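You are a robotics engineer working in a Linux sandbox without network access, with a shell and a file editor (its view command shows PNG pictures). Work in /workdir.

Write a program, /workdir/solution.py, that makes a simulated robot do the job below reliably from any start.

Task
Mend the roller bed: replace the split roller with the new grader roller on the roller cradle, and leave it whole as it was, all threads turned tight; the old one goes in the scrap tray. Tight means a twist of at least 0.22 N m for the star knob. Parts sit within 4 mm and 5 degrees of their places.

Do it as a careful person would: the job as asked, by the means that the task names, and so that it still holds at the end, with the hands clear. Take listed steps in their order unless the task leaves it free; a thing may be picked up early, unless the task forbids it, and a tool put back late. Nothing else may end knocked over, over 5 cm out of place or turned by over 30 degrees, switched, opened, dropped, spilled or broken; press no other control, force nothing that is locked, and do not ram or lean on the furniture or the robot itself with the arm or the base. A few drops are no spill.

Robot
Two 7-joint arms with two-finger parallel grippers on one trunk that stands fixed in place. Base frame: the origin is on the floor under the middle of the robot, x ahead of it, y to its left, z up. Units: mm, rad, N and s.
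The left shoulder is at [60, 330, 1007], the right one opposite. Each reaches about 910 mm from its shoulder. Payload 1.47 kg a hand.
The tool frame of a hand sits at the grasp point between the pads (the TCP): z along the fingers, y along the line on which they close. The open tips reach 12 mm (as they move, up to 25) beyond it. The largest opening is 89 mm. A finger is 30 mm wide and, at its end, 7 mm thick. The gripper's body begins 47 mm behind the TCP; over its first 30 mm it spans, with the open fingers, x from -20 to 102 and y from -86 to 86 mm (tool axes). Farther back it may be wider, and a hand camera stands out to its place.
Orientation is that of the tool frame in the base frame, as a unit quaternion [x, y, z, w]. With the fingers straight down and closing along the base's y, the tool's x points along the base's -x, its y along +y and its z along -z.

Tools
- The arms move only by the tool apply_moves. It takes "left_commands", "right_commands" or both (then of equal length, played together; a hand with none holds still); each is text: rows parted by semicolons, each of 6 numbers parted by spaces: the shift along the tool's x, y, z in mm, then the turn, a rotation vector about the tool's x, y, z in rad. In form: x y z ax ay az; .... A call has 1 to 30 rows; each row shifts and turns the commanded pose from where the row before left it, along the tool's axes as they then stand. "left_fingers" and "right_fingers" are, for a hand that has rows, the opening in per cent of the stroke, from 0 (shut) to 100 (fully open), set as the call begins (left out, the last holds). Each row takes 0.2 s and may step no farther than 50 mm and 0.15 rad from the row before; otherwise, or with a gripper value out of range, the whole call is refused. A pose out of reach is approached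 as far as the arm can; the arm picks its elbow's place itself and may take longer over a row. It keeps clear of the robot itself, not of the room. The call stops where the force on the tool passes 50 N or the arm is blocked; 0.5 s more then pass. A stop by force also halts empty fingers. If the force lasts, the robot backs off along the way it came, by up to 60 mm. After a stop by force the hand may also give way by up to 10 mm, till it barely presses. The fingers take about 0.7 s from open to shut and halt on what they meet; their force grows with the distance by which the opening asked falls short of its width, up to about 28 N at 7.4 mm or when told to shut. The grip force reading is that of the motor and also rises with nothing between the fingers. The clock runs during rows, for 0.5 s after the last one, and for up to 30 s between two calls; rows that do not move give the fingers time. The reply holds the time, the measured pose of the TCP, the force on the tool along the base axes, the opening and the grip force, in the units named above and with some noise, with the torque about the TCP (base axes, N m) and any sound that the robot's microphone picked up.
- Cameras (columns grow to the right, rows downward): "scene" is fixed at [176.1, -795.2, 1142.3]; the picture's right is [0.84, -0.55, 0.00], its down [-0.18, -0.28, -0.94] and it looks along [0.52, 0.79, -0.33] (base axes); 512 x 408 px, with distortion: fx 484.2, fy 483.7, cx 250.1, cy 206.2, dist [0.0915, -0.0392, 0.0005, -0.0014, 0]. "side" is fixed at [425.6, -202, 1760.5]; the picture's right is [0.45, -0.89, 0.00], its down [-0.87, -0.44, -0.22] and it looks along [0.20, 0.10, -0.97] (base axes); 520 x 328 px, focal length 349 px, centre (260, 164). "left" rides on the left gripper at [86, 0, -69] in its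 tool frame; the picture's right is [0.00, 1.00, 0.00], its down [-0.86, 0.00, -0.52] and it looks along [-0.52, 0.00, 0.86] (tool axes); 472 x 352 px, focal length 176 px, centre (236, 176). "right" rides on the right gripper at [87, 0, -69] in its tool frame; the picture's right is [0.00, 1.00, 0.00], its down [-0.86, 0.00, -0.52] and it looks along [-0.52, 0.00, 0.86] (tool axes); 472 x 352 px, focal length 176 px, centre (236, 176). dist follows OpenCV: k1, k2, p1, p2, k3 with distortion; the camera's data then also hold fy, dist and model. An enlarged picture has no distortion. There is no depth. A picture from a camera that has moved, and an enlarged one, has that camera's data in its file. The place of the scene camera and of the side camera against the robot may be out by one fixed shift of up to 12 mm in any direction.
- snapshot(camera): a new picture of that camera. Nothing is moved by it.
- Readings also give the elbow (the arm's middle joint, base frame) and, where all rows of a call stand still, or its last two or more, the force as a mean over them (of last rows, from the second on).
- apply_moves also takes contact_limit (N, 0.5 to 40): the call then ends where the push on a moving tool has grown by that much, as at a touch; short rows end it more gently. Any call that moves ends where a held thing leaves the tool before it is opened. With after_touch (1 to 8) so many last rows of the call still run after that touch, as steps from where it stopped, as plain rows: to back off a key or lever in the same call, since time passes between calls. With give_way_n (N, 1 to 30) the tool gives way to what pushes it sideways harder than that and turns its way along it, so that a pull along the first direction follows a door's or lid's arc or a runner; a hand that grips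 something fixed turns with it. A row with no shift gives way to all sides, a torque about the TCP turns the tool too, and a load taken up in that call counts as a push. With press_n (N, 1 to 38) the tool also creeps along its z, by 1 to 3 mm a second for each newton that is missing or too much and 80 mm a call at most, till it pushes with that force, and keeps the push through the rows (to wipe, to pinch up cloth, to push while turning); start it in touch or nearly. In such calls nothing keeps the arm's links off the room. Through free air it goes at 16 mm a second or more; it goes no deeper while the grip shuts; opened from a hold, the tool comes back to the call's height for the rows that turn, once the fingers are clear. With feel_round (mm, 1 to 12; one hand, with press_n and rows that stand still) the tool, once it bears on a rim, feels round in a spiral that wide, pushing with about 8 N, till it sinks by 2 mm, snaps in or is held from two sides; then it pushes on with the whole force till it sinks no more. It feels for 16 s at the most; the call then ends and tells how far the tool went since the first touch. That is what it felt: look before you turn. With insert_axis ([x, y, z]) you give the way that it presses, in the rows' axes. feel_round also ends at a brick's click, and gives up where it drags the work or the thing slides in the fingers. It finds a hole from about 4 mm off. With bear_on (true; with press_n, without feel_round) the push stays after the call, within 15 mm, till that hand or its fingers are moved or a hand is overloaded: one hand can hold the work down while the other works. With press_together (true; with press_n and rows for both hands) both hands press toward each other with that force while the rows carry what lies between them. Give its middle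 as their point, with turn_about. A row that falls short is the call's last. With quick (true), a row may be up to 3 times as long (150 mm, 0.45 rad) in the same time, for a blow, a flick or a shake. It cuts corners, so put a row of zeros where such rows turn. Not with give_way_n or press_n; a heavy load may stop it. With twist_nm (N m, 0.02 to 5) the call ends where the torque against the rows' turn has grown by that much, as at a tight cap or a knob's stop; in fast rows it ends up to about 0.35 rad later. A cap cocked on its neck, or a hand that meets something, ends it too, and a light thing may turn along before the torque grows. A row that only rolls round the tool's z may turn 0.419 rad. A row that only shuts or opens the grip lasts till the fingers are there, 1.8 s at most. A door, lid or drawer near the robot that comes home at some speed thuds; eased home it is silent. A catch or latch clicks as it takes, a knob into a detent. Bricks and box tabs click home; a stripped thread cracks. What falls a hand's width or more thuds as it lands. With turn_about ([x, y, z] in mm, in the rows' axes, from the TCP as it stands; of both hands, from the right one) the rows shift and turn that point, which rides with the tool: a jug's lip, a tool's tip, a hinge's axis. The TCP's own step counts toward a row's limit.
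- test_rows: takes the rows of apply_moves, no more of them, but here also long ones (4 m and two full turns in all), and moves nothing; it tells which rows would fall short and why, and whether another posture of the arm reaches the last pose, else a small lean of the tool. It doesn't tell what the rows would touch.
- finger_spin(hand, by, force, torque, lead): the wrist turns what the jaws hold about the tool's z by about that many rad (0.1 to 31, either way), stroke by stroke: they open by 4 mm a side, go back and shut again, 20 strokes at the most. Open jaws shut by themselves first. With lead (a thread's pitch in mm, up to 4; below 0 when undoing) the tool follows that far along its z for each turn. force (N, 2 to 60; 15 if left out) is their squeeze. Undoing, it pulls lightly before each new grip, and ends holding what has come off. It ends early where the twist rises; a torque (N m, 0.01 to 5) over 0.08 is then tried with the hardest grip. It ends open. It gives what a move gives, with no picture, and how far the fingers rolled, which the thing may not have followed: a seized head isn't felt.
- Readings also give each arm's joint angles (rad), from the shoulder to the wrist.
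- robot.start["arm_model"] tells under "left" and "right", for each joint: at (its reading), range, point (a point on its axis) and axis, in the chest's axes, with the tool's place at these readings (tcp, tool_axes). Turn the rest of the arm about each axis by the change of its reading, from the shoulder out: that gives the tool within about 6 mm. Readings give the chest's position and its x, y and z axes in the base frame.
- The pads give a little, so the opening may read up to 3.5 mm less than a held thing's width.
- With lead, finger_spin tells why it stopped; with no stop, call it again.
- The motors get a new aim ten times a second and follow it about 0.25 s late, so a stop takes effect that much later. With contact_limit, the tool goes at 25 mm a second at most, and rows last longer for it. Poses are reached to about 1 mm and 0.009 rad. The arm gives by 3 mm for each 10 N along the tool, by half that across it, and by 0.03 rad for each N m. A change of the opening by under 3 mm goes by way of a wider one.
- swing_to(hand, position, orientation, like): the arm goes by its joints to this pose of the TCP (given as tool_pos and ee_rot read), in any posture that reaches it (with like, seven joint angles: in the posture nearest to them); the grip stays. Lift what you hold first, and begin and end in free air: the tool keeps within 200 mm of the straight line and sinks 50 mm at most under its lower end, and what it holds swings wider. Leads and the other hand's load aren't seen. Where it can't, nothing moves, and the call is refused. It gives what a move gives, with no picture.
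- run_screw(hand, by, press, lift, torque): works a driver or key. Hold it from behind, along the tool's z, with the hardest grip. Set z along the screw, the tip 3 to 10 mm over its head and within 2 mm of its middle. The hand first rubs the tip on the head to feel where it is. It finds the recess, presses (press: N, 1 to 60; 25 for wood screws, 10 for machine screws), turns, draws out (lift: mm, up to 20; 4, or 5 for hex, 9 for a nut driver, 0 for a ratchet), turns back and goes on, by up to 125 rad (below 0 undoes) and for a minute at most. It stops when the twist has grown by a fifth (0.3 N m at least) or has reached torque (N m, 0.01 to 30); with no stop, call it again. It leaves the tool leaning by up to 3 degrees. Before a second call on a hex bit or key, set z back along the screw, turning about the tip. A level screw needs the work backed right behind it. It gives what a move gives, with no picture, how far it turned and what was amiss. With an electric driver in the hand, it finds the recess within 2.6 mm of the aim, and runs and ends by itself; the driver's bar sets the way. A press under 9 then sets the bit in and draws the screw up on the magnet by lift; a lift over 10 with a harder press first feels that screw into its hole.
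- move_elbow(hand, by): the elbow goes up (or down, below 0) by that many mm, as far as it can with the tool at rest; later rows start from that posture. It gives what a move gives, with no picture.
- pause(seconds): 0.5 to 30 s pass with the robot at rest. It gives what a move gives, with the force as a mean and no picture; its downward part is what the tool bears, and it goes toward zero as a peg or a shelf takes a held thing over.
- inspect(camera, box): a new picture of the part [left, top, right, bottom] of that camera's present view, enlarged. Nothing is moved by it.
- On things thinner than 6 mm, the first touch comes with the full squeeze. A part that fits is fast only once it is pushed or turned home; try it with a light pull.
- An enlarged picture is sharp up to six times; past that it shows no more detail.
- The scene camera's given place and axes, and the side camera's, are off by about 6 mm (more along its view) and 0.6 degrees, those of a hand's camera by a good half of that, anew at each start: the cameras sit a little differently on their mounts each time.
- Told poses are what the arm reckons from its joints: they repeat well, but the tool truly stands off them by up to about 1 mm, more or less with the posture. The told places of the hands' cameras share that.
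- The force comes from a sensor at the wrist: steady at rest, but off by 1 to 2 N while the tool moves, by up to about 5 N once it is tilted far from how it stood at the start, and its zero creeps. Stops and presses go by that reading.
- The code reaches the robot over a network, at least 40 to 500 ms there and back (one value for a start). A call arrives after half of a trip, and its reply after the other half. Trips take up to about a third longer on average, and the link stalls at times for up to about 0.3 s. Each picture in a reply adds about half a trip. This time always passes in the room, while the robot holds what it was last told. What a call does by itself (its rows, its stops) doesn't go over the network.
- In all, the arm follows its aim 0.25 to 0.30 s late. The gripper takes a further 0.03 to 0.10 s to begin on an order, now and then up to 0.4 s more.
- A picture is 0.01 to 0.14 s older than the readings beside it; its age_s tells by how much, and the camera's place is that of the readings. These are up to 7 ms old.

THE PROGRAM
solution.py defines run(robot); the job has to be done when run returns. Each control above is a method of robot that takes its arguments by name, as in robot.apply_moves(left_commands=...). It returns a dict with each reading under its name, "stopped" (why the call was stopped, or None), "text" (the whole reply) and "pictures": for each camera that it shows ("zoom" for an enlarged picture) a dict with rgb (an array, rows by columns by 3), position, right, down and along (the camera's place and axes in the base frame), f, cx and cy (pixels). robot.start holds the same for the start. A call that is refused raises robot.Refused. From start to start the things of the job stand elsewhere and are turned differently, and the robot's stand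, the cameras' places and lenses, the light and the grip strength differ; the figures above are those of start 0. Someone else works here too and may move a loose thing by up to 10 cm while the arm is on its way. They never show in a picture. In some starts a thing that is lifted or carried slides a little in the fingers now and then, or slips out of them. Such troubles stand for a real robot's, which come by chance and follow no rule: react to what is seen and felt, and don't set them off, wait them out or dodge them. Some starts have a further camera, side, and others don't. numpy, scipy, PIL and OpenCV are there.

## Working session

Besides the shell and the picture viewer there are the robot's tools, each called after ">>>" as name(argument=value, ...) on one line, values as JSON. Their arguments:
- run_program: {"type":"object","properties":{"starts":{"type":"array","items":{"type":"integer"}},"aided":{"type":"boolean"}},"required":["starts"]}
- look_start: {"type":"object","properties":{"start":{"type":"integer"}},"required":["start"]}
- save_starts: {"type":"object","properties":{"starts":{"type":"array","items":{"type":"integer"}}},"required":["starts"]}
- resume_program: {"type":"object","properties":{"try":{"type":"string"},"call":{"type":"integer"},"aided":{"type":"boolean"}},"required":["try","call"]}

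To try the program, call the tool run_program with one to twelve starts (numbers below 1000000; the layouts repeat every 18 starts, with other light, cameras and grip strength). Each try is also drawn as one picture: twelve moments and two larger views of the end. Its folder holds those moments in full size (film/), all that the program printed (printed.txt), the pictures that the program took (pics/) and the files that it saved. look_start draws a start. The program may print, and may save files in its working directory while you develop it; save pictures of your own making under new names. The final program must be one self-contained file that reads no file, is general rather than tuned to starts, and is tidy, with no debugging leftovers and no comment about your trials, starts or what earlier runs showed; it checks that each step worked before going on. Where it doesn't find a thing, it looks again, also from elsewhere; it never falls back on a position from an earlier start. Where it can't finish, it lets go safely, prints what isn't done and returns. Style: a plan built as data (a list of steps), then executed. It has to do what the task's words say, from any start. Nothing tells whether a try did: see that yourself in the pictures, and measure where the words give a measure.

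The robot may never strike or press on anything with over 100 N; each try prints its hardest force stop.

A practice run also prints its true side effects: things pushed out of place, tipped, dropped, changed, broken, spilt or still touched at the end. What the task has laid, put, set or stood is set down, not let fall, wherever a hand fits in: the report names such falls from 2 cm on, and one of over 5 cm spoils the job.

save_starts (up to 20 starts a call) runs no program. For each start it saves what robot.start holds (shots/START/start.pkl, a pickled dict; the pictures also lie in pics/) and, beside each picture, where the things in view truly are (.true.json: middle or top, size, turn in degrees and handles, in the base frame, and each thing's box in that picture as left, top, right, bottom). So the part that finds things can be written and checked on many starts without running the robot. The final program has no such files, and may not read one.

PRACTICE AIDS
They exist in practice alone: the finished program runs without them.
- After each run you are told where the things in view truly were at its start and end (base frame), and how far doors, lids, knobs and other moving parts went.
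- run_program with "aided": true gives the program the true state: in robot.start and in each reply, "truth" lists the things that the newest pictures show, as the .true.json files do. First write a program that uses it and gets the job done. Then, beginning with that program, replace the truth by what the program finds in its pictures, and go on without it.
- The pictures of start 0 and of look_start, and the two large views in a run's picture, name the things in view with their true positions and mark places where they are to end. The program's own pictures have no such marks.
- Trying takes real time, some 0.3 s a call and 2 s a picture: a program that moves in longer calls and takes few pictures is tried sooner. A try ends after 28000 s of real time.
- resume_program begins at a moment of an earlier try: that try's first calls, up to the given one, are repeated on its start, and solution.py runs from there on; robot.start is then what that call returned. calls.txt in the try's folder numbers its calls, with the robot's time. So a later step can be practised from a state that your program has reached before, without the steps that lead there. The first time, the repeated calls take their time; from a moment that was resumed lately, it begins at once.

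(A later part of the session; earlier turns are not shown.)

```bash
cd /workdir && ls -la . src && cat build_dev.sh && wc -l src/*.py && cat src/geo.py src/parts.py
```

```text
.:
total 184
drwxr-xr-x  9 agent agent  4096 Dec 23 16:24 .
drwxr-xr-x 22 root  root   4096 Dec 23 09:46 ..
drwxr-xr-x  2 agent agent  4096 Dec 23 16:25 __pycache__
-rw-r--r--  1 agent agent    95 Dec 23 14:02 build_aided.sh
-rw-r--r--  1 agent agent   113 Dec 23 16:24 build_dev.sh
-rw-r--r--  1 agent agent  1491 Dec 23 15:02 data.py
-rw-r--r--  1 agent agent   948 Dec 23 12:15 kin.py
-rw-r--r--  1 agent agent  4503 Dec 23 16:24 lab.py
-rw-r--r--  1 agent agent  2170 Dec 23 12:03 lib0.py
-rw-r--r--  1 agent agent  4678 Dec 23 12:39 lib1.py
-rw-r--r--  1 agent agent  8119 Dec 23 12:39 main.py
drwxr-xr-x  2 agent agent  4096 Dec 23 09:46 pics
drwxr-xr-x 55 agent agent  4096 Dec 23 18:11 runs
drwxr-xr-x 20 agent agent  4096 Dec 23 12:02 shots
-rw-r--r--  1 agent agent 12797 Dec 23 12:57 sol_aided.py
-rw-r--r--  1 agent agent 76725 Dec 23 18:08 solution.py
drwxr-xr-x  2 agent agent  4096 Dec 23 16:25 src
drwxr-xr-x  3 agent agent  4096 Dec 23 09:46 start0
-rw-r--r--  1 agent agent   564 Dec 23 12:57 t1.py
-rw-r--r--  1 agent agent  1440 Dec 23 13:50 t2.py
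drwxr-xr-x  2 agent agent  4096 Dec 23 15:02 view
-rw-r--r--  1 agent agent  1024 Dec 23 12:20 vis0.py

src:
total 104
drwxr-xr-x 2 agent agent  4096 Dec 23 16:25 .
drwxr-xr-x 9 agent agent  4096 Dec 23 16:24 ..
-rw-r--r-- 1 agent agent 13870 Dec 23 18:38 bench.py
-rw-r--r-- 1 agent agent  1881 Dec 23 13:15 dev.py
-rw-r--r-- 1 agent agent  2502 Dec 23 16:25 drops.py
-rw-r--r-- 1 agent agent  9858 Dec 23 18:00 eyes.py
-rw-r--r-- 1 agent agent  3416 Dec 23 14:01 eyes_truth.py
-rw-r--r-- 1 agent agent  7249 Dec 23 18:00 geo.py
-rw-r--r-- 1 agent agent 23671 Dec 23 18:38 job.py
-rw-r--r-- 1 agent agent 11611 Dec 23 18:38 parts.py
-rw-r--r-- 1 agent agent 10088 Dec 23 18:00 see.py
cd /workdir; cat src/geo.py src/parts.py src/see.py src/eyes.py src/bench.py src/job.py src/dev.py > solution.py
  252 src/bench.py
   34 src/dev.py
   39 src/drops.py
  171 src/eyes.py
   52 src/eyes_truth.py
  194 src/geo.py
  540 src/job.py
  238 src/parts.py
  188 src/see.py
 1708 total
import math
from itertools import product

import cv2
import numpy as np
from scipy.spatial import ConvexHull
from scipy.spatial.transform import Rotation

DEG = math.pi / 180


class Setback(Exception):
    """One attempt went wrong; the step looks again and starts over."""


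class NotDone(Exception):
    """A step cannot be finished."""


# ---------------------------------------------------------------- poses (4 x 4, mm and rad)

def shift(x=0.0, y=0.0, z=0.0):
    pose = np.eye(4)
    pose[:3, 3] = x, y, z
    return pose


def turn(x=0.0, y=0.0, z=0.0):
    pose = np.eye(4)
    pose[:3, :3] = Rotation.from_rotvec([x, y, z]).as_matrix()
    return pose


def apply(pose, points):
    return np.asarray(points, float) @ pose[:3, :3].T + pose[:3, 3]


def inverse(pose):
    return np.linalg.inv(pose)


def wrap(angle):
    return (angle + math.pi) % (2 * math.pi) - math.pi


def heading(pose):
    return math.atan2(pose[1, 0], pose[0, 0])


def difference(a, b):
    """The shift and the rotation vector that lead from pose a to pose b, in a's axes."""
    step = inverse(a) @ b
    return np.r_[step[:3, 3], Rotation.from_matrix(step[:3, :3]).as_rotvec()]


def distance(a, b):
    return np.linalg.norm(a[:3, 3] - b[:3, 3])


def separation(a, b):
    """How far two poses are apart, a turn counting at 100 mm from its axis."""
    step = difference(a, b)
    return max(np.linalg.norm(step[:3]), 100 * np.linalg.norm(step[3:]))


def attitude(yaw=0.0, lean=0.0, roll=0.0):
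    """Fingers down, the camera's side towards yaw and raised by lean."""
    return turn(z=yaw) @ turn(x=roll) @ turn(y=-lean) @ turn(x=math.pi)


def angles(pose):
    """Yaw, lean and roll of a tool pose."""
    yaw, roll, pitch = Rotation.from_matrix((pose @ turn(x=math.pi))[:3, :3]).as_euler('ZXY')
    return np.array([yaw, -pitch, roll])


def about(point, pose):
    """The motion pose, carried out about a point."""
    return shift(*point) @ pose @ shift(*-np.asarray(point, float))


def levelled(pose):
    return shift(*pose[:3, 3]) @ turn(z=heading(pose))


def at_height(pose, z):
    return shift(z=z - pose[2, 3]) @ pose


# ---------------------------------------------------------------- the arms

STROKE = 88.8           # the gripper's largest opening
WRIST = 246.8, 76.0     # the wrist's centre: behind the TCP, and beside the tool's axis
REACH = 646.0           # from the shoulder to the wrist's centre, at the most


class Arm:
    """One arm with its gripper; every move is reckoned from the measured pose."""

    def __init__(self, robot, side):
        self.robot, self.side = robot, side
        self.sign = 1 if side == 'left' else -1
        self.shoulder = np.add(robot.start['chest position'], robot.start['arm_model'][side]['point'][0])
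        self.rest = shift(520, self.sign * 560, 1010) @ attitude(self.sign * 0.45)
        self.error = np.zeros(3)        # what the told place of the tool lacks
        self.note(robot.start)

    def note(self, reply):
        def reading(name):
            return np.array(reply[f'{self.side}_{name}'], float)
        self.pose = shift(*(reading('tool_pos') + self.error))
        self.pose[:3, :3] = Rotation.from_quat(reading('ee_rot')).as_matrix()
        self.force, self.moment = reading('force'), reading('moment')
        self.opening, self.joints = float(reading('opening')), reading('joint angles')
        return reply['stopped']

    def correct(self, error):
        self.error, self.pose = self.error + error, shift(*error) @ self.pose

    def bearing(self, pose):
        """The direction from the shoulder to a pose."""
        return math.atan2(pose[1, 3] - self.shoulder[1], pose[0, 3] - self.shoulder[0])

    def aside(self, pose):
        """How far the hand points away from the arm's bearing."""
        return wrap(angles(pose)[0] - self.bearing(pose))

    def spare(self, pose):
        """How much reach is left with the tool at this pose (below 0: out of reach)."""
        axis = pose[:3, 2]
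        way = pose[:3, 3] - WRIST[0] * axis - self.shoulder
        along = way @ axis
        if abs(self.aside(pose)) > 155 * DEG:
            return -1.0
        return REACH - math.hypot(along, np.linalg.norm(way - along * axis) - WRIST[1])

    def within_reach(self, pose):
        """The pose, drawn in towards the shoulder if it lies beyond the reach."""
        bearing, excess = self.bearing(pose), max(0.0, -self.spare(pose))
        return shift(-excess * math.cos(bearing), -excess * math.sin(bearing)) @ pose

    def follow(self, poses=(), opening=None, wait=0, **options):
        """Run the tool through poses and let it settle; gives why it was stopped, or None."""
        path = [self.pose] * (1 + wait) + list(poses)
        rows = [' '.join(f'{v:.5f}' for v in difference(a, b)) for a, b in zip(path, path[1:] + path[-1:])]
        if opening is not None:
            options[f'{self.side}_fingers'] = float(np.clip(100 * opening / STROKE, 0, 100))
        for first in range(0, len(rows), 30):
            options[f'{self.side}_commands'] = ';'.join(rows[first:first + 30])
            stopped = self.note(self.robot.apply_moves(**options))
            if stopped:
                return stopped
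        return None

    def line(self, goal, step=45.0):
        """Poses from here to a goal; the wrist turns the way that keeps it off its end stops."""
        start = self.pose
        first, last = (np.r_[self.bearing(pose) + self.aside(pose), angles(pose)[1:]] for pose in (start, goal))
        count = math.ceil(max(distance(start, goal) / step, np.linalg.norm(last - first) / 0.13, 1))
        return [shift(*(start + (goal - start) * t)[:3, 3]) @ attitude(*(first + (last - first) * t))
                for t in np.arange(1, count + 1) / count]

    def move(self, goal, step=45.0, **options):
        return self.follow(self.line(goal, step), **options)

    def nudge(self, x=0.0, y=0.0, z=0.0, step=45.0, **options):
        return self.move(shift(x, y, z) @ self.pose, step, **options)

    def off(self, goal):
        return separation(self.pose, goal)

    def settle(self, goal):
        """Take out what error is left at a pose in free air."""
        for _ in range(3):
            if self.off(goal) < 0.9:
                break
            self.move(goal)
        if self.off(goal) > 3:
            raise Setback(f'the {self.side} hand fell {self.off(goal):.0f} mm short')

    def swivel(self, centre, angle, rise=0.0, step=0.14, **options):
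        """Turn the hand about the upright line through centre."""
        count = math.ceil(abs(angle) / step)
        return self.follow([shift(z=rise * t) @ about(centre, turn(z=angle * t)) @ self.pose
                            for t in np.arange(1, count + 1) / count], **options)

    def swing(self, goal):
        """Go through free air to a pose, ending with the elbow up."""
        like = [-self.sign * self.bearing(goal), 0.4, 0.0, 1.6, 0.0, 1.3, self.sign * self.aside(goal)]
        try:
            self.note(self.robot.swing_to(hand=self.side, position=goal[:3, 3].tolist(), like=like,
                                          orientation=Rotation.from_matrix(goal[:3, :3]).as_quat().tolist()))
        except self.robot.Refused:
            self.move(goal)


# ---------------------------------------------------------------- shapes: lists of (colour, convex pieces)

WALL = 78.0                             # the bed's walls, either side of its middle
PLATE = 90.0, 144.0, 6.0                # the extent of its base plate
SLOTS = (-90.0, -30.0, 30.0, 90.0)      # the rollers' places along the walls
AXLE = 45.0                             # a roller's height above the table, in the bed or on the cradle
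TRAY_FLOOR = 4.0
BOARD = 90.0, 111.0, 10.0               # how far the cradle's board may reach from under the new roller
PITCH = 1.25                            # of the studs
THREAD = 7.5                            # how far a knob rises before it comes off
PROFILE = ((0, 14.1), (10, 14.5), (20, 15.9), (30, 18.3), (38, 21.0), (46, 23.4), (52, 25.3), (54.5, 25.4),
           (57.8, 24.2))                # a roller's radius, from its middle outwards


def block(x, y, z):
    """The corners of a box, given as its extents along x, y and z."""
    return np.array([(a, b, c) for a in x for b in y for c in z], float)


def drum(*rings, x=0.0, y=0.0):
    """An upright round piece, given as rings of (radius, z)."""
    angle = np.linspace(0, 2 * math.pi, 32, endpoint=False)
    return np.vstack([np.c_[x + r * np.cos(angle), y + r * np.sin(angle), 0 * angle + z] for r, z in rings])


def placed(pose, shape):
    return [(colour, [apply(pose, piece) for piece in pieces]) for colour, pieces in shape]


def merged(shape):
    """The shape with all pieces of one colour in one group."""
    groups = {}
    for colour, pieces in shape:
        groups.setdefault(colour, []).extend(pieces)
    return list(groups.items())


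def roller_shape(colour):
    rings = [(r, -s) for s, r in PROFILE[:0:-1]] + [(r, s) for s, r in PROFILE]
    return placed(turn(y=math.pi / 2), [(colour, [drum(*pair) for pair in zip(rings, rings[1:])])])


def knob_shape():
    def bevelled(radius, **middle):
        return drum((radius - 1.5, -1.3), (radius, 0.7), (radius, 10.5), (radius - 1.5, 12.5), **middle)
    lobes = [bevelled(5.8, x=12 * math.cos(a), y=12 * math.sin(a)) for a in np.arange(7) * 2 * math.pi / 7]
    return [('black', lobes + [bevelled(15.75), drum((10.3, -12.5), (10.3, 0))])]


def hand_shape(opening):
    """What hides the view: the fingers with their links, and the gripper's body."""
    half, tip = opening / 2, 25 - 13 * (opening / STROKE) ** 3
    pieces = [block((-40, 24), (-45, 45), (-80, -46))]
    for side in (-1, 1):
        pieces.append(block((-16, 16), (side * (half - 0.5), side * (half + 12)), (-40, tip)))
        pieces.append(np.vstack([block((-16, 17), (side * (half + 5), side * (half + 17)), (tip - 39,)),
                                 block((-16, 17), (side * (half + 5), side * 75), (-56,))]))
    return [('dark', pieces)]


OPEN_FINGERS = [('dark', [block((-x, x), (side * 44.4, side * y), (-30, tip))
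                          for side in (-1, 1) for x, y, tip in ((14.6, 52, 10.5), (12, 55.4, -5.7))])]
BED_FRAME = [('red', [block((-90, 90), (-144, 144), (0, 6))]
              + [block((x - 8, x + 8), (-122, 122), (6, 50)) for x in (-WALL, WALL)])]


# ---------------------------------------------------------------- the parts

TIP = 23.5      # how far the nearly shut fingers reach beyond the TCP


def box_points(half):
    """Points all over a box."""
    axes = [np.linspace(-h, h, 2 + int(h // 12)) for h in half]
    return np.stack(np.meshgrid(*axes), -1).reshape(-1, 3)


def hand_points(opening):
    """Points on the outside of the gripper, its camera and the wrist, in the tool frame."""
    half = opening / 2
    rings = [(15, half, TIP), (15, half + 8, TIP), (15, half + 9, 14), (15, half + 11, 5), (15, half + 11, -10),
             (15, half + 16, -20), (18, half + 30, -35), (20, half + 42, -47), (30, 70, -62), (40, 75, -80),
             (45, 75, -140), (60, 75, -200), (75, 75, -270)]
    points = [(a * x, b * y, z) for x, y, z in rings for a in (-1, -0.5, 0, 0.5, 1) for b in (-1, 1)]
    points += [(x, y, z) for x, z in ((-20, -47), (-40, -80), (40, -80), (-45, -140), (-60, -200)) for y in (-35, 0, 35)]
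    points += [(x, y, z) for x in (65, 102) for y in (-22, 22) for z in (-47, -95)]
    return np.array(points, float)


class Part:
    """A loose thing. Its frame lies in its middle, with x along its length and z up."""
    half = ()           # half its size
    shape = ()
    yaws = np.arange(0, 180, 6) * DEG   # at which it is looked for
    levels = range(10, 91, 10)          # the heights above the table at which it is looked for
    freedom = (12, 12, 12, 0.3, 0.3, 0.3)   # how far a fit may move it from there
    faintest = 0.35     # the least share of its outline that must show for it to be believed
    spins = (0.0,)      # the turns from which a fit of its shape begins
    play = ()           # the spread of its pose between the shut fingers
    width = 0.0         # between the shut fingers
    gap = 0.0           # the opening with which the fingers go round it
    lift = 0.0          # how far it goes straight up to come clear of its seat
    leans = ()          # of the hand that may hold it
    aim = 0.0           # the height on it at which the fingers point
    offsets = (0,)      # where along its length it may be picked up after a fall
    ends = ()           # where it may be taken to be slid along the table
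    depths = ()         # how far the fingers then go beyond their aim, the best first
    turns = ()          # the turns of its frame that bring two opposite sides to y
    slack = (0,)        # how far the fingers may close askew to them, leaving it to the part to give way
    room = 45.0         # that it should have round it on the table
    headings = (0, math.pi / 2)     # with which it may be laid on the table
    rests = (0,)        # the tilts about y with which it lies still on the table, the best first

    def __init__(self, name, seat=None, seated=False):
        self.name, self.seat, self.seated = name, seat, seated
        self.pose = seat if seated else None
        self.astray = False     # whether it lies tilted, or on top of something
        self.spot = None        # where it lies while it is off
        self.tight = False      # whether it was felt to be screwed tight

    def hull(self):
        """What it hides in a picture."""
        return self.shape

    def boxes(self):
        """The room that it takes: (pose, half the size) of each box."""
        return [(self.pose, self.half)]

    def corners(self):
        return np.vstack([piece for _, pieces in self.hull() for piece in pieces])

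    def lies(self):
        """The ways in which it may lie, each with the shape that it then shows."""
        return [(turn(y=pitch * DEG), self.shape) for pitch in (0, -14, 14)]

    def holds(self):
        """Where the fingers can get a hold: the height on it, its width there, and how deep they may go."""
        return [(self.aim, self.width, self.depths)]

    def upright(self, pose):
        return pose[2, 2] > 0.92 and abs(pose[2, 0]) * self.half[0] < 7

    def in_seat(self, pose):
        return (self.seat is not None and self.upright(pose) and distance(pose, self.seat) < 3.5
                and abs(pose[:3, 0] @ self.seat[:3, 1]) < 0.04)

    def resting(self, tilt):
        """Its pose over a point of the table, when it lies there at a tilt."""
        pose = turn(y=tilt * DEG)
        return shift(z=-apply(pose, self.corners())[:, 2].min()) @ pose

    def grip(self, lean):
        """The tool's pose on it, with the fingers as deep as its support allows."""
        depth = (self.aim + self.half[2] - 4 - 15 * math.sin(lean)) / math.cos(lean)
        return shift(z=self.aim) @ attitude(0, lean) @ shift(z=depth - TIP)

    def stances(self, pose):
        """The poses that serve as well as this one, each with a cost."""
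        return [(0.0, pose @ turn(z=yaw)) for yaw in (0, math.pi)]


class Knob(Part):
    half, width, gap, lift, leans, aim = (18.0, 18.0, 12.5), 35.6, 46.0, 20.0, (0, 15, 20, 25, 30, 35), 6.0
    shape, yaws, spins, play = knob_shape(), (0.0,), (0.0, 0.3, 0.6), (5, 0.5, 5, 0.01, 0.08, 0.5)
    turns, rests = [turn(z=yaw * DEG) for yaw in range(0, 360, 15)], (0, 60, -60, 88, -88, 180)
    depths, headings, slack, faintest, room = (12, 7, 3), (0,), (0, 12, 24), 0.22, 30

    def lies(self):
        return [(turn(z=yaw * DEG) @ turn(y=tilt * DEG), self.shape) for tilt in (0, 35, 65, 95, 135, 180)
                for yaw in range(0, 360, 60 if tilt % 180 else 360)]

    def holds(self):
        """By its head, or else by its boss."""
        return super().holds() + [(-9.0, 20.6, (4, 1))]

    def in_seat(self, pose):
        """On its stud, at any height."""
        x, y, z = pose[:3, 3] - self.seat[:3, 3]
        return self.upright(pose) and math.hypot(x, y) < 4 and -4 < z < THREAD + 4

    def stances(self, pose):
        return [(0.0, about(pose[:3, 3], turn(z=yaw * DEG)) @ pose) for yaw in range(0, 360, 20)]


class Bar(Part):
    half, width, gap, lift, leans = (125.0, 8.0, 10.0), 16.0, 22.5, 35.0, (0, 30, 35, 40)
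    shape = [('silver', [block((-124.8, 124.8), (-7.8, 7.8), (10,))]),
             ('hole', [drum((radius, 10), x=x) for x, radius in ((-114, 3.45), (0, 4.5), (114, 3.45))])]
    flank = [('silver', [block((-124.8, 124.8), (8,), (-9.8, 9.8))])]
    play, offsets, depths = (3, 0.5, 3, 0.003, 0.015, 0.005), (0, -20, 20, -40, 40, -60, 60), (6, 2, -2)
    ends = (-80, 80, -100, 100, -115, 115, -124, 124, -131, 131)
    turns = [turn(x=roll * DEG) @ turn(z=yaw * DEG) for roll in range(0, 360, 90) for yaw in (0, 180)]

    def hull(self):
        return [('silver', [block(*((-half, half) for half in self.half))])]

    def lies(self):
        return super().lies() + [(pitch @ turn(x=math.pi / 2), self.flank) for pitch, _ in super().lies()]

    def grip(self, lean):
        """Leaning fingers keep their lowest edge in the middle, between the rollers' ends."""
        return shift(z=-6) @ attitude(0, lean) @ shift(15, 0, -TIP) if lean else super().grip(lean)

    def stances(self, pose):
        """The pins leave the bar play enough to come off and go on slightly rolled."""
        rolls = (0, -1.5, 1.5, -3, 3, -4, 4, -5, 5, -6, 6)
        return [(12 * abs(roll), pose @ turn(z=yaw) @ about((0, 0, -10), turn(x=roll * DEG)))
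                for roll in rolls for yaw in (0, math.pi)]


class Roller(Part):
    half, width, gap, lift, leans = (88.0, 25.0, 25.0), 29.4, 42.0, 25.0, (0, 10, 15, 20, 25, 30, 35, 40)
    shape, levels, play = roller_shape('blue'), range(25, 106, 10), (3, 0.5, 3, 0.003, 0.03, 0.005)
    turns = [turn(x=roll * DEG) @ turn(z=yaw * DEG) for roll in range(-45, 46, 15) for yaw in (0, 180)]
    depths, freedom = (18, 12, 7), (12, 12, 12, 0, 0.3, 0.3)

    def boxes(self):
        """Its axle; the body is reckoned from its profile."""
        return [(self.pose, (68, 9, 9)), (self.pose, (88, 4, 4))]


class SplitRoller(Roller):
    shape = roller_shape('grey')


class Tray(Part):
    half, levels, freedom = (110.0, 55.0, 20.0), (20,), (12, 12, 0, 0, 0, 0.3)
    shape = [('yellow', [np.vstack([drum((8.5, z), x=x, y=side * y)
                                    for x in (-100, 100) for side in (-1, 1) for y, z in ((44.5, -20), (46.5, 17.5))])])]

    def boxes(self):
        sides = [((x, 0, 0), (2, 55, 20)) for x in (-108, 108)] + [((0, y, 0), (110, 2, 20)) for y in (-53, 53)]
        return [(self.pose @ shift(*middle), half) for middle, half in sides + [((0, 0, -20), (110, 55, TRAY_FLOOR))]]

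    def lies(self):
        return [(np.eye(4), self.shape)]
```

```bash
cd /workdir && cat src/see.py src/eyes.py
```

```text
# ---------------------------------------------------------------- pictures

TABLE_COLOUR = np.array([215.0, 192.0, 155.0])      # pictures are balanced to make the table look like this


def ramp(value, low, high):
    return np.clip((value - low) / (high - low), 0, 1)


def likeness(rgb, colour):
    """How much pixels look like a colour, from 0 to 1."""
    red, green, blue = np.moveaxis(rgb, -1, 0) + 6
    warm, rosy, light = (red - blue) / (red + blue), (red - green) / (red + green), (red + green + blue) / 580
    neutral = ramp(warm, 0.14, 0.04) * ramp(warm, -0.25, -0.15) * ramp(rosy, -0.12, -0.07)
    return {
        'blue': lambda: ramp(warm, -0.12, -0.35),
        'red': lambda: ramp(rosy, 0.09, 0.2) * ramp(blue / green, 0.7, 0.85),
        'yellow': lambda: ramp(warm, 0.26, 0.42) * ramp(rosy, -0.02, 0.04) * ramp(blue / green, 0.7, 0.58),
        'table': lambda: ramp(abs(warm - 0.17), 0.12, 0.08) * ramp(abs(rosy - 0.055), 0.06, 0.04) * ramp(light, 0.4, 0.6),
        'silver': lambda: neutral * ramp(light, 0.2, 0.8),
        'hole': lambda: 1 - neutral * ramp(light, 0.2, 0.8),
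        'grey': lambda: neutral * ramp(light, 0.15, 0.3) * ramp(light, 1.05, 0.85),
        'black': lambda: ramp(light + 2 * abs(warm), 0.87, 0.6) * ramp(abs(rosy), 0.16, 0.08),
        'dark': lambda: ramp(light, 0.9, 0.35) * ramp(abs(warm), 0.35, 0.2) * ramp(abs(rosy), 0.2, 0.1),
    }[colour]()


def paint(size, hulls):
    """A mask of the convex hulls of some sets of pixels."""
    mask = np.zeros(size, np.uint8)
    for pixels in hulls:
        cv2.fillConvexPoly(mask, cv2.convexHull(np.round(16 * pixels).astype(np.int32)), 1, shift=4)
    return mask


def sample(image, pixels):
    return cv2.remap(image, pixels.astype(np.float32), None, cv2.INTER_LINEAR)


class View:
    """A picture from a hand's camera."""

    def __init__(self, picture, arm, gain, mount):
        self.side, self.tool, self.camera = arm.side, arm.pose, arm.pose @ mount
        self.rgb = (picture['rgb'] * gain).astype(np.float32)
        self.f, self.centre = picture['f'], np.array([picture['cx'], picture['cy']]) - 0.5
        self.hand = placed(arm.pose, hand_shape(arm.opening))

    def project(self, points):
        """The pixels of points that are given in the camera's frame."""
        return self.centre + self.f * points[..., :2] / np.maximum(points[..., 2:], 5.0)

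    def clear(self, hidden=()):
        """The pixels in which neither the hand nor a further shape is in the way."""
        shape = placed(inverse(self.camera), self.hand + list(hidden))
        return 1 - paint(self.rgb.shape[:2], [self.project(piece) for _, pieces in shape for piece in pieces])

    def plan(self, colour, points, clear):
        """Whether the picture shows a colour at some points: from -0.5 to 0.5, and 0 where it cannot tell."""
        pixels = self.project(apply(inverse(self.camera), points))
        return (likeness(sample(self.rgb, pixels), colour) - 0.5) * sample(clear, pixels)

    def outline(self, pieces):
        """Points along the outline of convex pieces, with the outward normals in the picture."""
        corners, points, normals = [self.project(piece) for piece in pieces], [], []
        for piece, pixels in zip(pieces, corners):
            start = cv2.convexHull(pixels.astype(np.float32), returnPoints=False)[:, 0]
            end = np.roll(start, -1)
            side = pixels[end] - pixels[start]
            length = np.linalg.norm(side, axis=1) + 1e-9
            walk = np.interp(np.arange(0, length.sum() - 1e-6, 2.5), np.r_[0, np.cumsum(length)], np.arange(len(start) + 1))
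            index, share = walk.astype(int), walk[:, None] % 1
            first, last = piece[start[index]], piece[end[index]]
            share = share * first[:, 2:] / (share * first[:, 2:] + (1 - share) * last[:, 2:])
            points.append(first + share * (last - first))
            normals.append(side[index, ::-1] * (1, -1) / length[index, None])
        points, normals = np.vstack(points), np.vstack(normals)
        pixels = self.project(points)
        keep = np.all((pixels > 0) & (pixels < self.rgb.shape[1::-1]), axis=1)
        if keep.any():
            keep[keep] = sample(paint(self.rgb.shape[:2], corners), (pixels + 1.6 * normals)[None, keep])[0] == 0
        return points[keep], normals[keep]

    def edges(self, colour, pieces, pose, reach, clear):
        """For each visible point of an outline (pose: in the camera's frame), the colour's edge nearby.

        Gives rows of: the point, its normal, the edge's pixel and how sure the edge is."""
        points, normals = self.outline([apply(pose, piece) for piece in pieces])
        if not len(points):
            return np.zeros((0, 8))
        offsets = np.arange(-reach - 2.5, reach + 2.6, 0.5)
        pixels, middle = self.project(points), len(offsets) // 2
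        lines = pixels[:, None] + offsets[:, None] * normals[:, None]
        rgb, free = sample(self.rgb, lines), sample(clear, lines)
        like, slope = likeness(rgb, colour), np.linalg.norm(rgb[:, 2:] - rgb[:, :-2], axis=-1)
        before, here, after = slope[:, 3:-5], slope[:, 4:-4], slope[:, 5:-3]
        sure = ramp(like[:, 1:-9] - like[:, 9:-1], 0, 0.6) * ramp(here, 3, 15) * free[:, :-10] * free[:, 10:]
        sure *= (here >= before) & (here > after)
        pick = np.arange(len(points)), np.argmax(sure * np.sqrt(here) / (1 + (offsets[5:-5] / reach) ** 2), axis=1)
        peak = 0.25 * (before - after)[pick] / np.minimum((before + after - 2 * here)[pick], -1e-6)
        found = pixels + (offsets[5:-5][pick[1]] + np.clip(peak, -0.25, 0.25))[:, None] * normals
        rows = np.c_[apply(inverse(pose), points), normals, found, sure[pick]]
        return rows[free[:, middle - 5] & free[:, middle + 5] > 0]

    def misfit(self, edges, pose):
        """How many pixels an outline at this pose lies off its edges."""
        return np.sum((self.project(apply(pose, edges[:, :3])) - edges[:, 5:7]) * edges[:, 3:5], axis=1)


def support(sights, shape, pose):
    """The share of a shape's outline that the (view, clear) pairs bear out; a glimpse counts for little."""
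    shares = []
    for colour, pieces in shape:
        agreed = []
        for view, clear in sights:
            seen = inverse(view.camera) @ pose
            edges = view.edges(colour, pieces, seen, 2.5, clear)
            agreed.extend(edges[:, 7] * np.exp(-(view.misfit(edges, seen) / 1.3) ** 2))
        shares.append(sum(agreed) / (len(agreed) + (3 if colour == 'hole' else 12)))
    return float(np.prod(shares) ** (1 / len(shares)))


def small(step):
    """A pose from a shift and a rotation vector."""
    return shift(*step[:3]) @ turn(*step[3:])


def adjust(targets, place, spread, reaches):
    """The step that lays outlines on the pictures' edges, each number kept near 0 according to its spread.

    The targets are (view, shape, clear); place(step) gives their poses in their cameras' frames."""
    spread = np.asarray(spread, float)
    x = np.zeros(len(spread))
    for reach in reaches:
        groups = [[view.edges(*group, pose, reach, clear) for group in shape]
                  for (view, shape, clear), pose in zip(targets, place(x * spread))]
        edges = [np.vstack(rows) for rows in groups]
        sure = np.concatenate([part[:, 7] / math.sqrt(1 + len(part) / 10) for rows in groups for part in rows])

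        def misfit(x):
            return np.concatenate([target[0].misfit(rows, pose)
                                   for target, rows, pose in zip(targets, edges, place(x * spread))])
        slopes = np.column_stack([(misfit(x + 0.01 * unit) - misfit(x)) / 0.01 for unit in np.eye(len(x))])
        base = misfit(x) - slopes @ x
        for scale in np.geomspace(reach, reach / 4, 8):
            weighted = 4 * slopes.T * sure / (1 + ((base + slopes @ x) / scale) ** 2) ** 2
            x = np.linalg.solve(weighted @ slopes + np.eye(len(x)), -weighted @ base)
    return x * spread


def refine(sights, shape, pose, spread, reaches=(8, 5, 2.5, 2.5)):
    """A pose fitted to some (view, clear) pairs, and how well they bear it out: (support, pose)."""
    seen = [inverse(view.camera) @ pose for view, _ in sights]
    pose = pose @ small(adjust([(view, shape, clear) for view, clear in sights],
                               lambda step: np.array(seen) @ small(step), spread, reaches))
    return support(sights, shape, pose), pose


def best(fits):
    return max(fits, key=lambda fit: fit[0], default=(0.0, None))


def ground(cell):
    """A grid over the floor in front of the robot."""
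    return np.stack(np.meshgrid(np.arange(300, 1100, cell), np.arange(-800, 800, cell), 0.0, indexing='ij'), -1)[:, :, 0]


def candidates(sights, shape, height, yaws, cell=2.5, count=3, region=True):
    """Where the (view, clear) pairs show a shape's colours as from above: [(score, pose)], best first."""
    grid, shape = ground(cell), merged(shape)
    plans = [sum(view.plan(colour, grid + (0, 0, height + np.vstack(pieces)[:, 2].mean()), clear) for view, clear in sights)
             for colour, pieces in shape]
    radius = int(max(np.linalg.norm(np.vstack(pieces)[:, :2], axis=1).max() for _, pieces in shape) / cell) + 5
    scores = np.zeros((len(yaws), *grid.shape[:2]), np.float32)
    for score, yaw in zip(scores, yaws):
        for plan, (_, pieces) in zip(plans, placed(turn(z=yaw), shape)):
            inside = paint((2 * radius + 1,) * 2, [radius + piece[:, 1::-1] / cell for piece in pieces])
            border = cv2.dilate(inside, np.ones((5, 5), np.uint8)) - inside
            score += cv2.filter2D(plan.astype(np.float32), -1, inside / inside.sum() - border / border.sum())
    peaks, found = scores.max(axis=0) * region, []
    for _ in range(count):
        row, column = np.unravel_index(np.argmax(peaks), peaks.shape)
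        pose = shift(*grid[row, column, :2], height) @ turn(z=yaws[np.argmax(scores[:, row, column])])
        found.append((float(peaks[row, column]), pose))
        cv2.circle(peaks, (int(column), int(row)), int(14 / cell), -1, -1)
    return found


# ---------------------------------------------------------------- seeing

class Eyes:
    """Finds the bed and the parts in the pictures of the hands' cameras."""

    def __init__(self, robot, bench):
        self.robot, self.bench = robot, bench
        self.gains, self.mounts = {}, {}

    def look(self, arm):
        arm.note(self.robot.pause(seconds=0.5))
        picture = self.robot.snapshot(camera=arm.side)['pictures'][arm.side]
        if arm.side not in self.mounts:
            told = shift(*picture['position'])
            told[:3, :3] = Rotation.from_matrix(np.c_[picture['right'], picture['down'], picture['along']]).as_matrix()
            self.mounts[arm.side] = inverse(arm.pose) @ told
        if arm.side not in self.gains:
            table = picture['rgb'][likeness(picture['rgb'].astype(float), 'table') > 0.5]
            if len(table) > 5000:
                self.gains[arm.side] = TABLE_COLOUR / np.median(table, axis=0)
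        return View(picture, arm, self.gains.get(arm.side, 1.0), self.mounts[arm.side])

    def enlarge(self, arm, view, pose, times):
        """An enlarged picture of the surroundings of a pose."""
        size = np.array(view.rgb.shape[1::-1])
        half = size / (2 * times)
        middle = np.clip(view.project(apply(inverse(view.camera), pose[:3, 3])), half, size - half)
        reply = self.robot.inspect(camera=arm.side, box=[int(value) for value in (*(middle - half), *(middle + half))])
        return View(reply['pictures']['zoom'], arm, self.gains.get(arm.side, 1.0), self.mounts[arm.side])

    # ---- the bed and the table

    @staticmethod
    def whole_bed(slot):
        """The shape of the assembled bed, with the split roller in a slot."""
        shape = []
        for v in SLOTS:
            shape += placed(shift(0, v, AXLE), SplitRoller.shape if v == slot else Roller.shape)
        for u in (-WALL, WALL):
            shape += placed(shift(u, 0, 60) @ turn(z=math.pi / 2), Bar.shape[:1])
            shape += placed(shift(u, 0, 82.5), [('dark', [drum((17, 0), (17, 12.5))])])
        return merged(shape)

    def find_bed(self, views):
        """Find the bed roughly, at whatever height the table has; tells whether it is there."""
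        sights, found = [(view, view.clear()) for view in views], []
        for height in range(650, 851, 25):
            for slot in SLOTS[:2]:
                score, pose = candidates(sights, self.whole_bed(slot), height, np.arange(0, 360, 15) * DEG, 6, 1)[0]
                found.append((score, slot, pose))
        _, slot, pose = max(found, key=lambda entry: entry[0])
        if abs(heading(pose)) > math.pi / 2:
            slot, pose = -slot, pose @ turn(z=math.pi)
        shape = self.whole_bed(slot) + BED_FRAME
        pose = pose @ small(adjust([(view, shape, clear) for view, clear in sights],
                                   lambda step: [inverse(view.camera) @ pose @ small(step) for view in views],
                                   (15, 15, 20, 0, 0, 0.2), (10, 7, 5, 4)))
        self.bench.bed, self.bench.slot = pose, slot
        rollers = self.bench.sound_rollers(np.eye(4))
        return any(refine([sight], rollers, pose, (8, 8, 8, 0, 0, 0.02))[0] > 0.5 for sight in sights)

    def calibrate(self, views):
        """Fit the bed's place and the cameras' mounts to views of the bed and of the open fingers."""
        bench, sides = self.bench, sorted(self.mounts)
        shape = [group for group in self.whole_bed(bench.slot) if group[0] in ('blue', 'silver')] + BED_FRAME
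        targets = [target for view in views for target in
                   ((view, shape, view.clear()), (view, OPEN_FINGERS, np.ones(view.rgb.shape[:2], np.uint8)))]

        def unpack(step):
            return bench.bed @ small(step[:6]), {side: self.mounts[side] @ small(step[6 * k:6 * k + 6])
                                                 for k, side in enumerate(sides, 1)}

        def place(step):
            bed, mounts = unpack(step)
            return [pose for view in views for pose in (inverse(view.tool @ mounts[view.side]) @ bed, inverse(mounts[view.side]))]
        spread = (10, 10, 10, 0, 0, 0.05) + (4, 4, 6, 0.006, 0.006, 0.006) * len(sides)
        bench.bed, self.mounts = unpack(adjust(targets, place, spread, (20, 12, 8, 5, 2.5, 2.5)))
        for view in views:
            view.camera = view.tool @ self.mounts[view.side]
        rollers = bench.sound_rollers(np.eye(4))
        return all(support([(view, view.clear()) for view in views if view.side == side], rollers, bench.bed) > 0.5
                   for side in sides)

    def find_table(self, views):
        """Find the outline of the table top, and how far behind the bed the leaflet stands."""
        bench = self.bench
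        grid = ground(5) + (0, 0, bench.level)

        def patches(colour):
            mask = np.any([view.plan(colour, grid, view.clear()) > 0.1 for view in views], axis=0)
            mask = cv2.morphologyEx(mask.astype(np.uint8), cv2.MORPH_OPEN, np.ones((5, 5), np.uint8))
            count, labels = cv2.connectedComponents(mask)
            return [grid[labels == label] for label in range(1, count)]
        bench.table = ConvexHull(max(patches('table'), key=len)[:, :2]).equations
        behind = [apply(inverse(bench.bed), patch)[:, 0].min() for patch in patches('silver') if len(patch) > 150]
        bench.back = min([u for u in behind if u > 110] + [300.0])

    def register(self, arm, view, held):
        """Take out the error of the arm's own reckoning, from where its camera sees the bed's rollers."""
        bench = self.bench
        hidden = [group for part in bench.parts.values() if part is held or part.seated and not isinstance(part, Roller)
                  for group in placed(part.pose, part.hull())]
        rollers = bench.sound_rollers(np.eye(4))
        share, bed = refine([(view, view.clear(hidden))], rollers, bench.bed, (2, 2, 2, 0, 0, 0.001), (6, 4, 2.5))
        error = (bench.bed - bed)[:3, 3] * (1, 1, 0)
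        SPY.say('register', share, (bench.bed - bed)[:3, 3], arm.error)
        if share > 0.3 and np.linalg.norm(arm.error + error) < 4:
            arm.correct(error)

    # ---- the parts

    def sights(self, views, part, held):
        """Each view with the pixels in which a part may show: neither the hand nor its like is there."""
        bench = self.bench
        hidden = bench.sound_rollers(bench.bed) if type(part) is Roller else []
        for other in bench.parts.values():
            if other is not part and other.pose is not None and (other is held or type(other) is type(part)):
                hidden += placed(other.pose, other.hull())
        return [(view, view.clear(hidden)) for view in views]

    def confirm(self, view, part):
        """Tell whether a part lies level at about the place where it should, and note just where."""
        sights = self.sights([view], part, None)
        share, pose = best(refine(sights, part.shape, levelled(part.pose) @ turn(z=spin), (8, 8, 0.5, 0.01, 0.01, 0.2))
                           for spin in part.spins)
        SPY.say('confirm', part.name, share, pose[:3, 3], heading(pose) / DEG)
        if share > 0.5:
            self.bench.note(part, pose)
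        return share > 0.5

    def find(self, views, part, held=None):
        """Look for a part anywhere and in any lie: (how well the pictures bear it out, its pose)."""
        bench, sights = self.bench, self.sights(views, part, held)
        region = bench.in_front(ground(2.5))
        spots = [spot for level in part.levels
                 for spot in candidates(sights, part.shape[:1], bench.level + level, part.yaws, region=region)]
        starts = []
        for score, spot in sorted(spots, key=lambda spot: -spot[0]):
            if score > 0.15 and len(starts) < 3 and all(distance(spot, start) > 22 for start in starts):
                starts.append(spot)
        if part.pose is not None:
            starts.append(levelled(part.pose))
        spread = np.multiply(part.freedom, 1 if len(views) > 1 else (1, 1, 0.3, 0.1, 0.1, 1))

        def fit(shape, pose, *reaches):
            share, pose = refine(sights, shape, pose, spread, *reaches)
            return share * bench.credit(part, pose), pose, shape
        fits = [fit(shape, start @ lie, (14, 8, 5, 2.5)) for start in starts for lie, shape in part.lies()]
        share, pose = best(fit(shape, pose @ turn(z=spin))[:2] for spin in part.spins
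                           for _, pose, shape in sorted(fits, key=lambda entry: -entry[0])[:6])
        SPY.say('find', part.name, len(views), share, *(() if pose is None else (pose[:3, 3], pose[:3, 2], heading(pose) / DEG)))
        return share, pose

    def grip_on(self, arm, view, part, grip):
        """How the fingers now hold a part that they took with this grip, as far as can be seen."""
        expected, times = view.tool @ inverse(grip), 3 if isinstance(part, Knob) else 1
        if times > 1:
            view = self.enlarge(arm, view, expected, times)
        sights, reaches, fits = [(view, view.clear())], (8 * times, 5 * times, 2.5 * times, 2.5), []
        for drop, pitch, spin in product((0, 5, 11, 17), (0, -8, 8), part.spins):
            guess = shift(z=-drop) @ expected @ turn(y=pitch * DEG) @ turn(z=spin)
            share, pose = refine(sights, part.shape, guess, part.play, reaches)
            slide = inverse(expected) @ pose
            pitch, rise = math.atan2(slide[0, 2], slide[2, 2]), pose[2, 3] - expected[2, 3]
            doubt = abs(pitch) * part.half[0] / 120 + 0.03 * max(0, rise - 1)
            fits.append((share - doubt, shift(slide[0, 3], 0, slide[2, 3]) @ turn(y=pitch)))
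        share, slide = best(fits)
        SPY.say('in hand', part.name, share, slide[:3, 3], math.atan2(slide[0, 2], slide[2, 2]) / DEG)
        return inverse(slide) @ grip if share > 0.38 else grip
```

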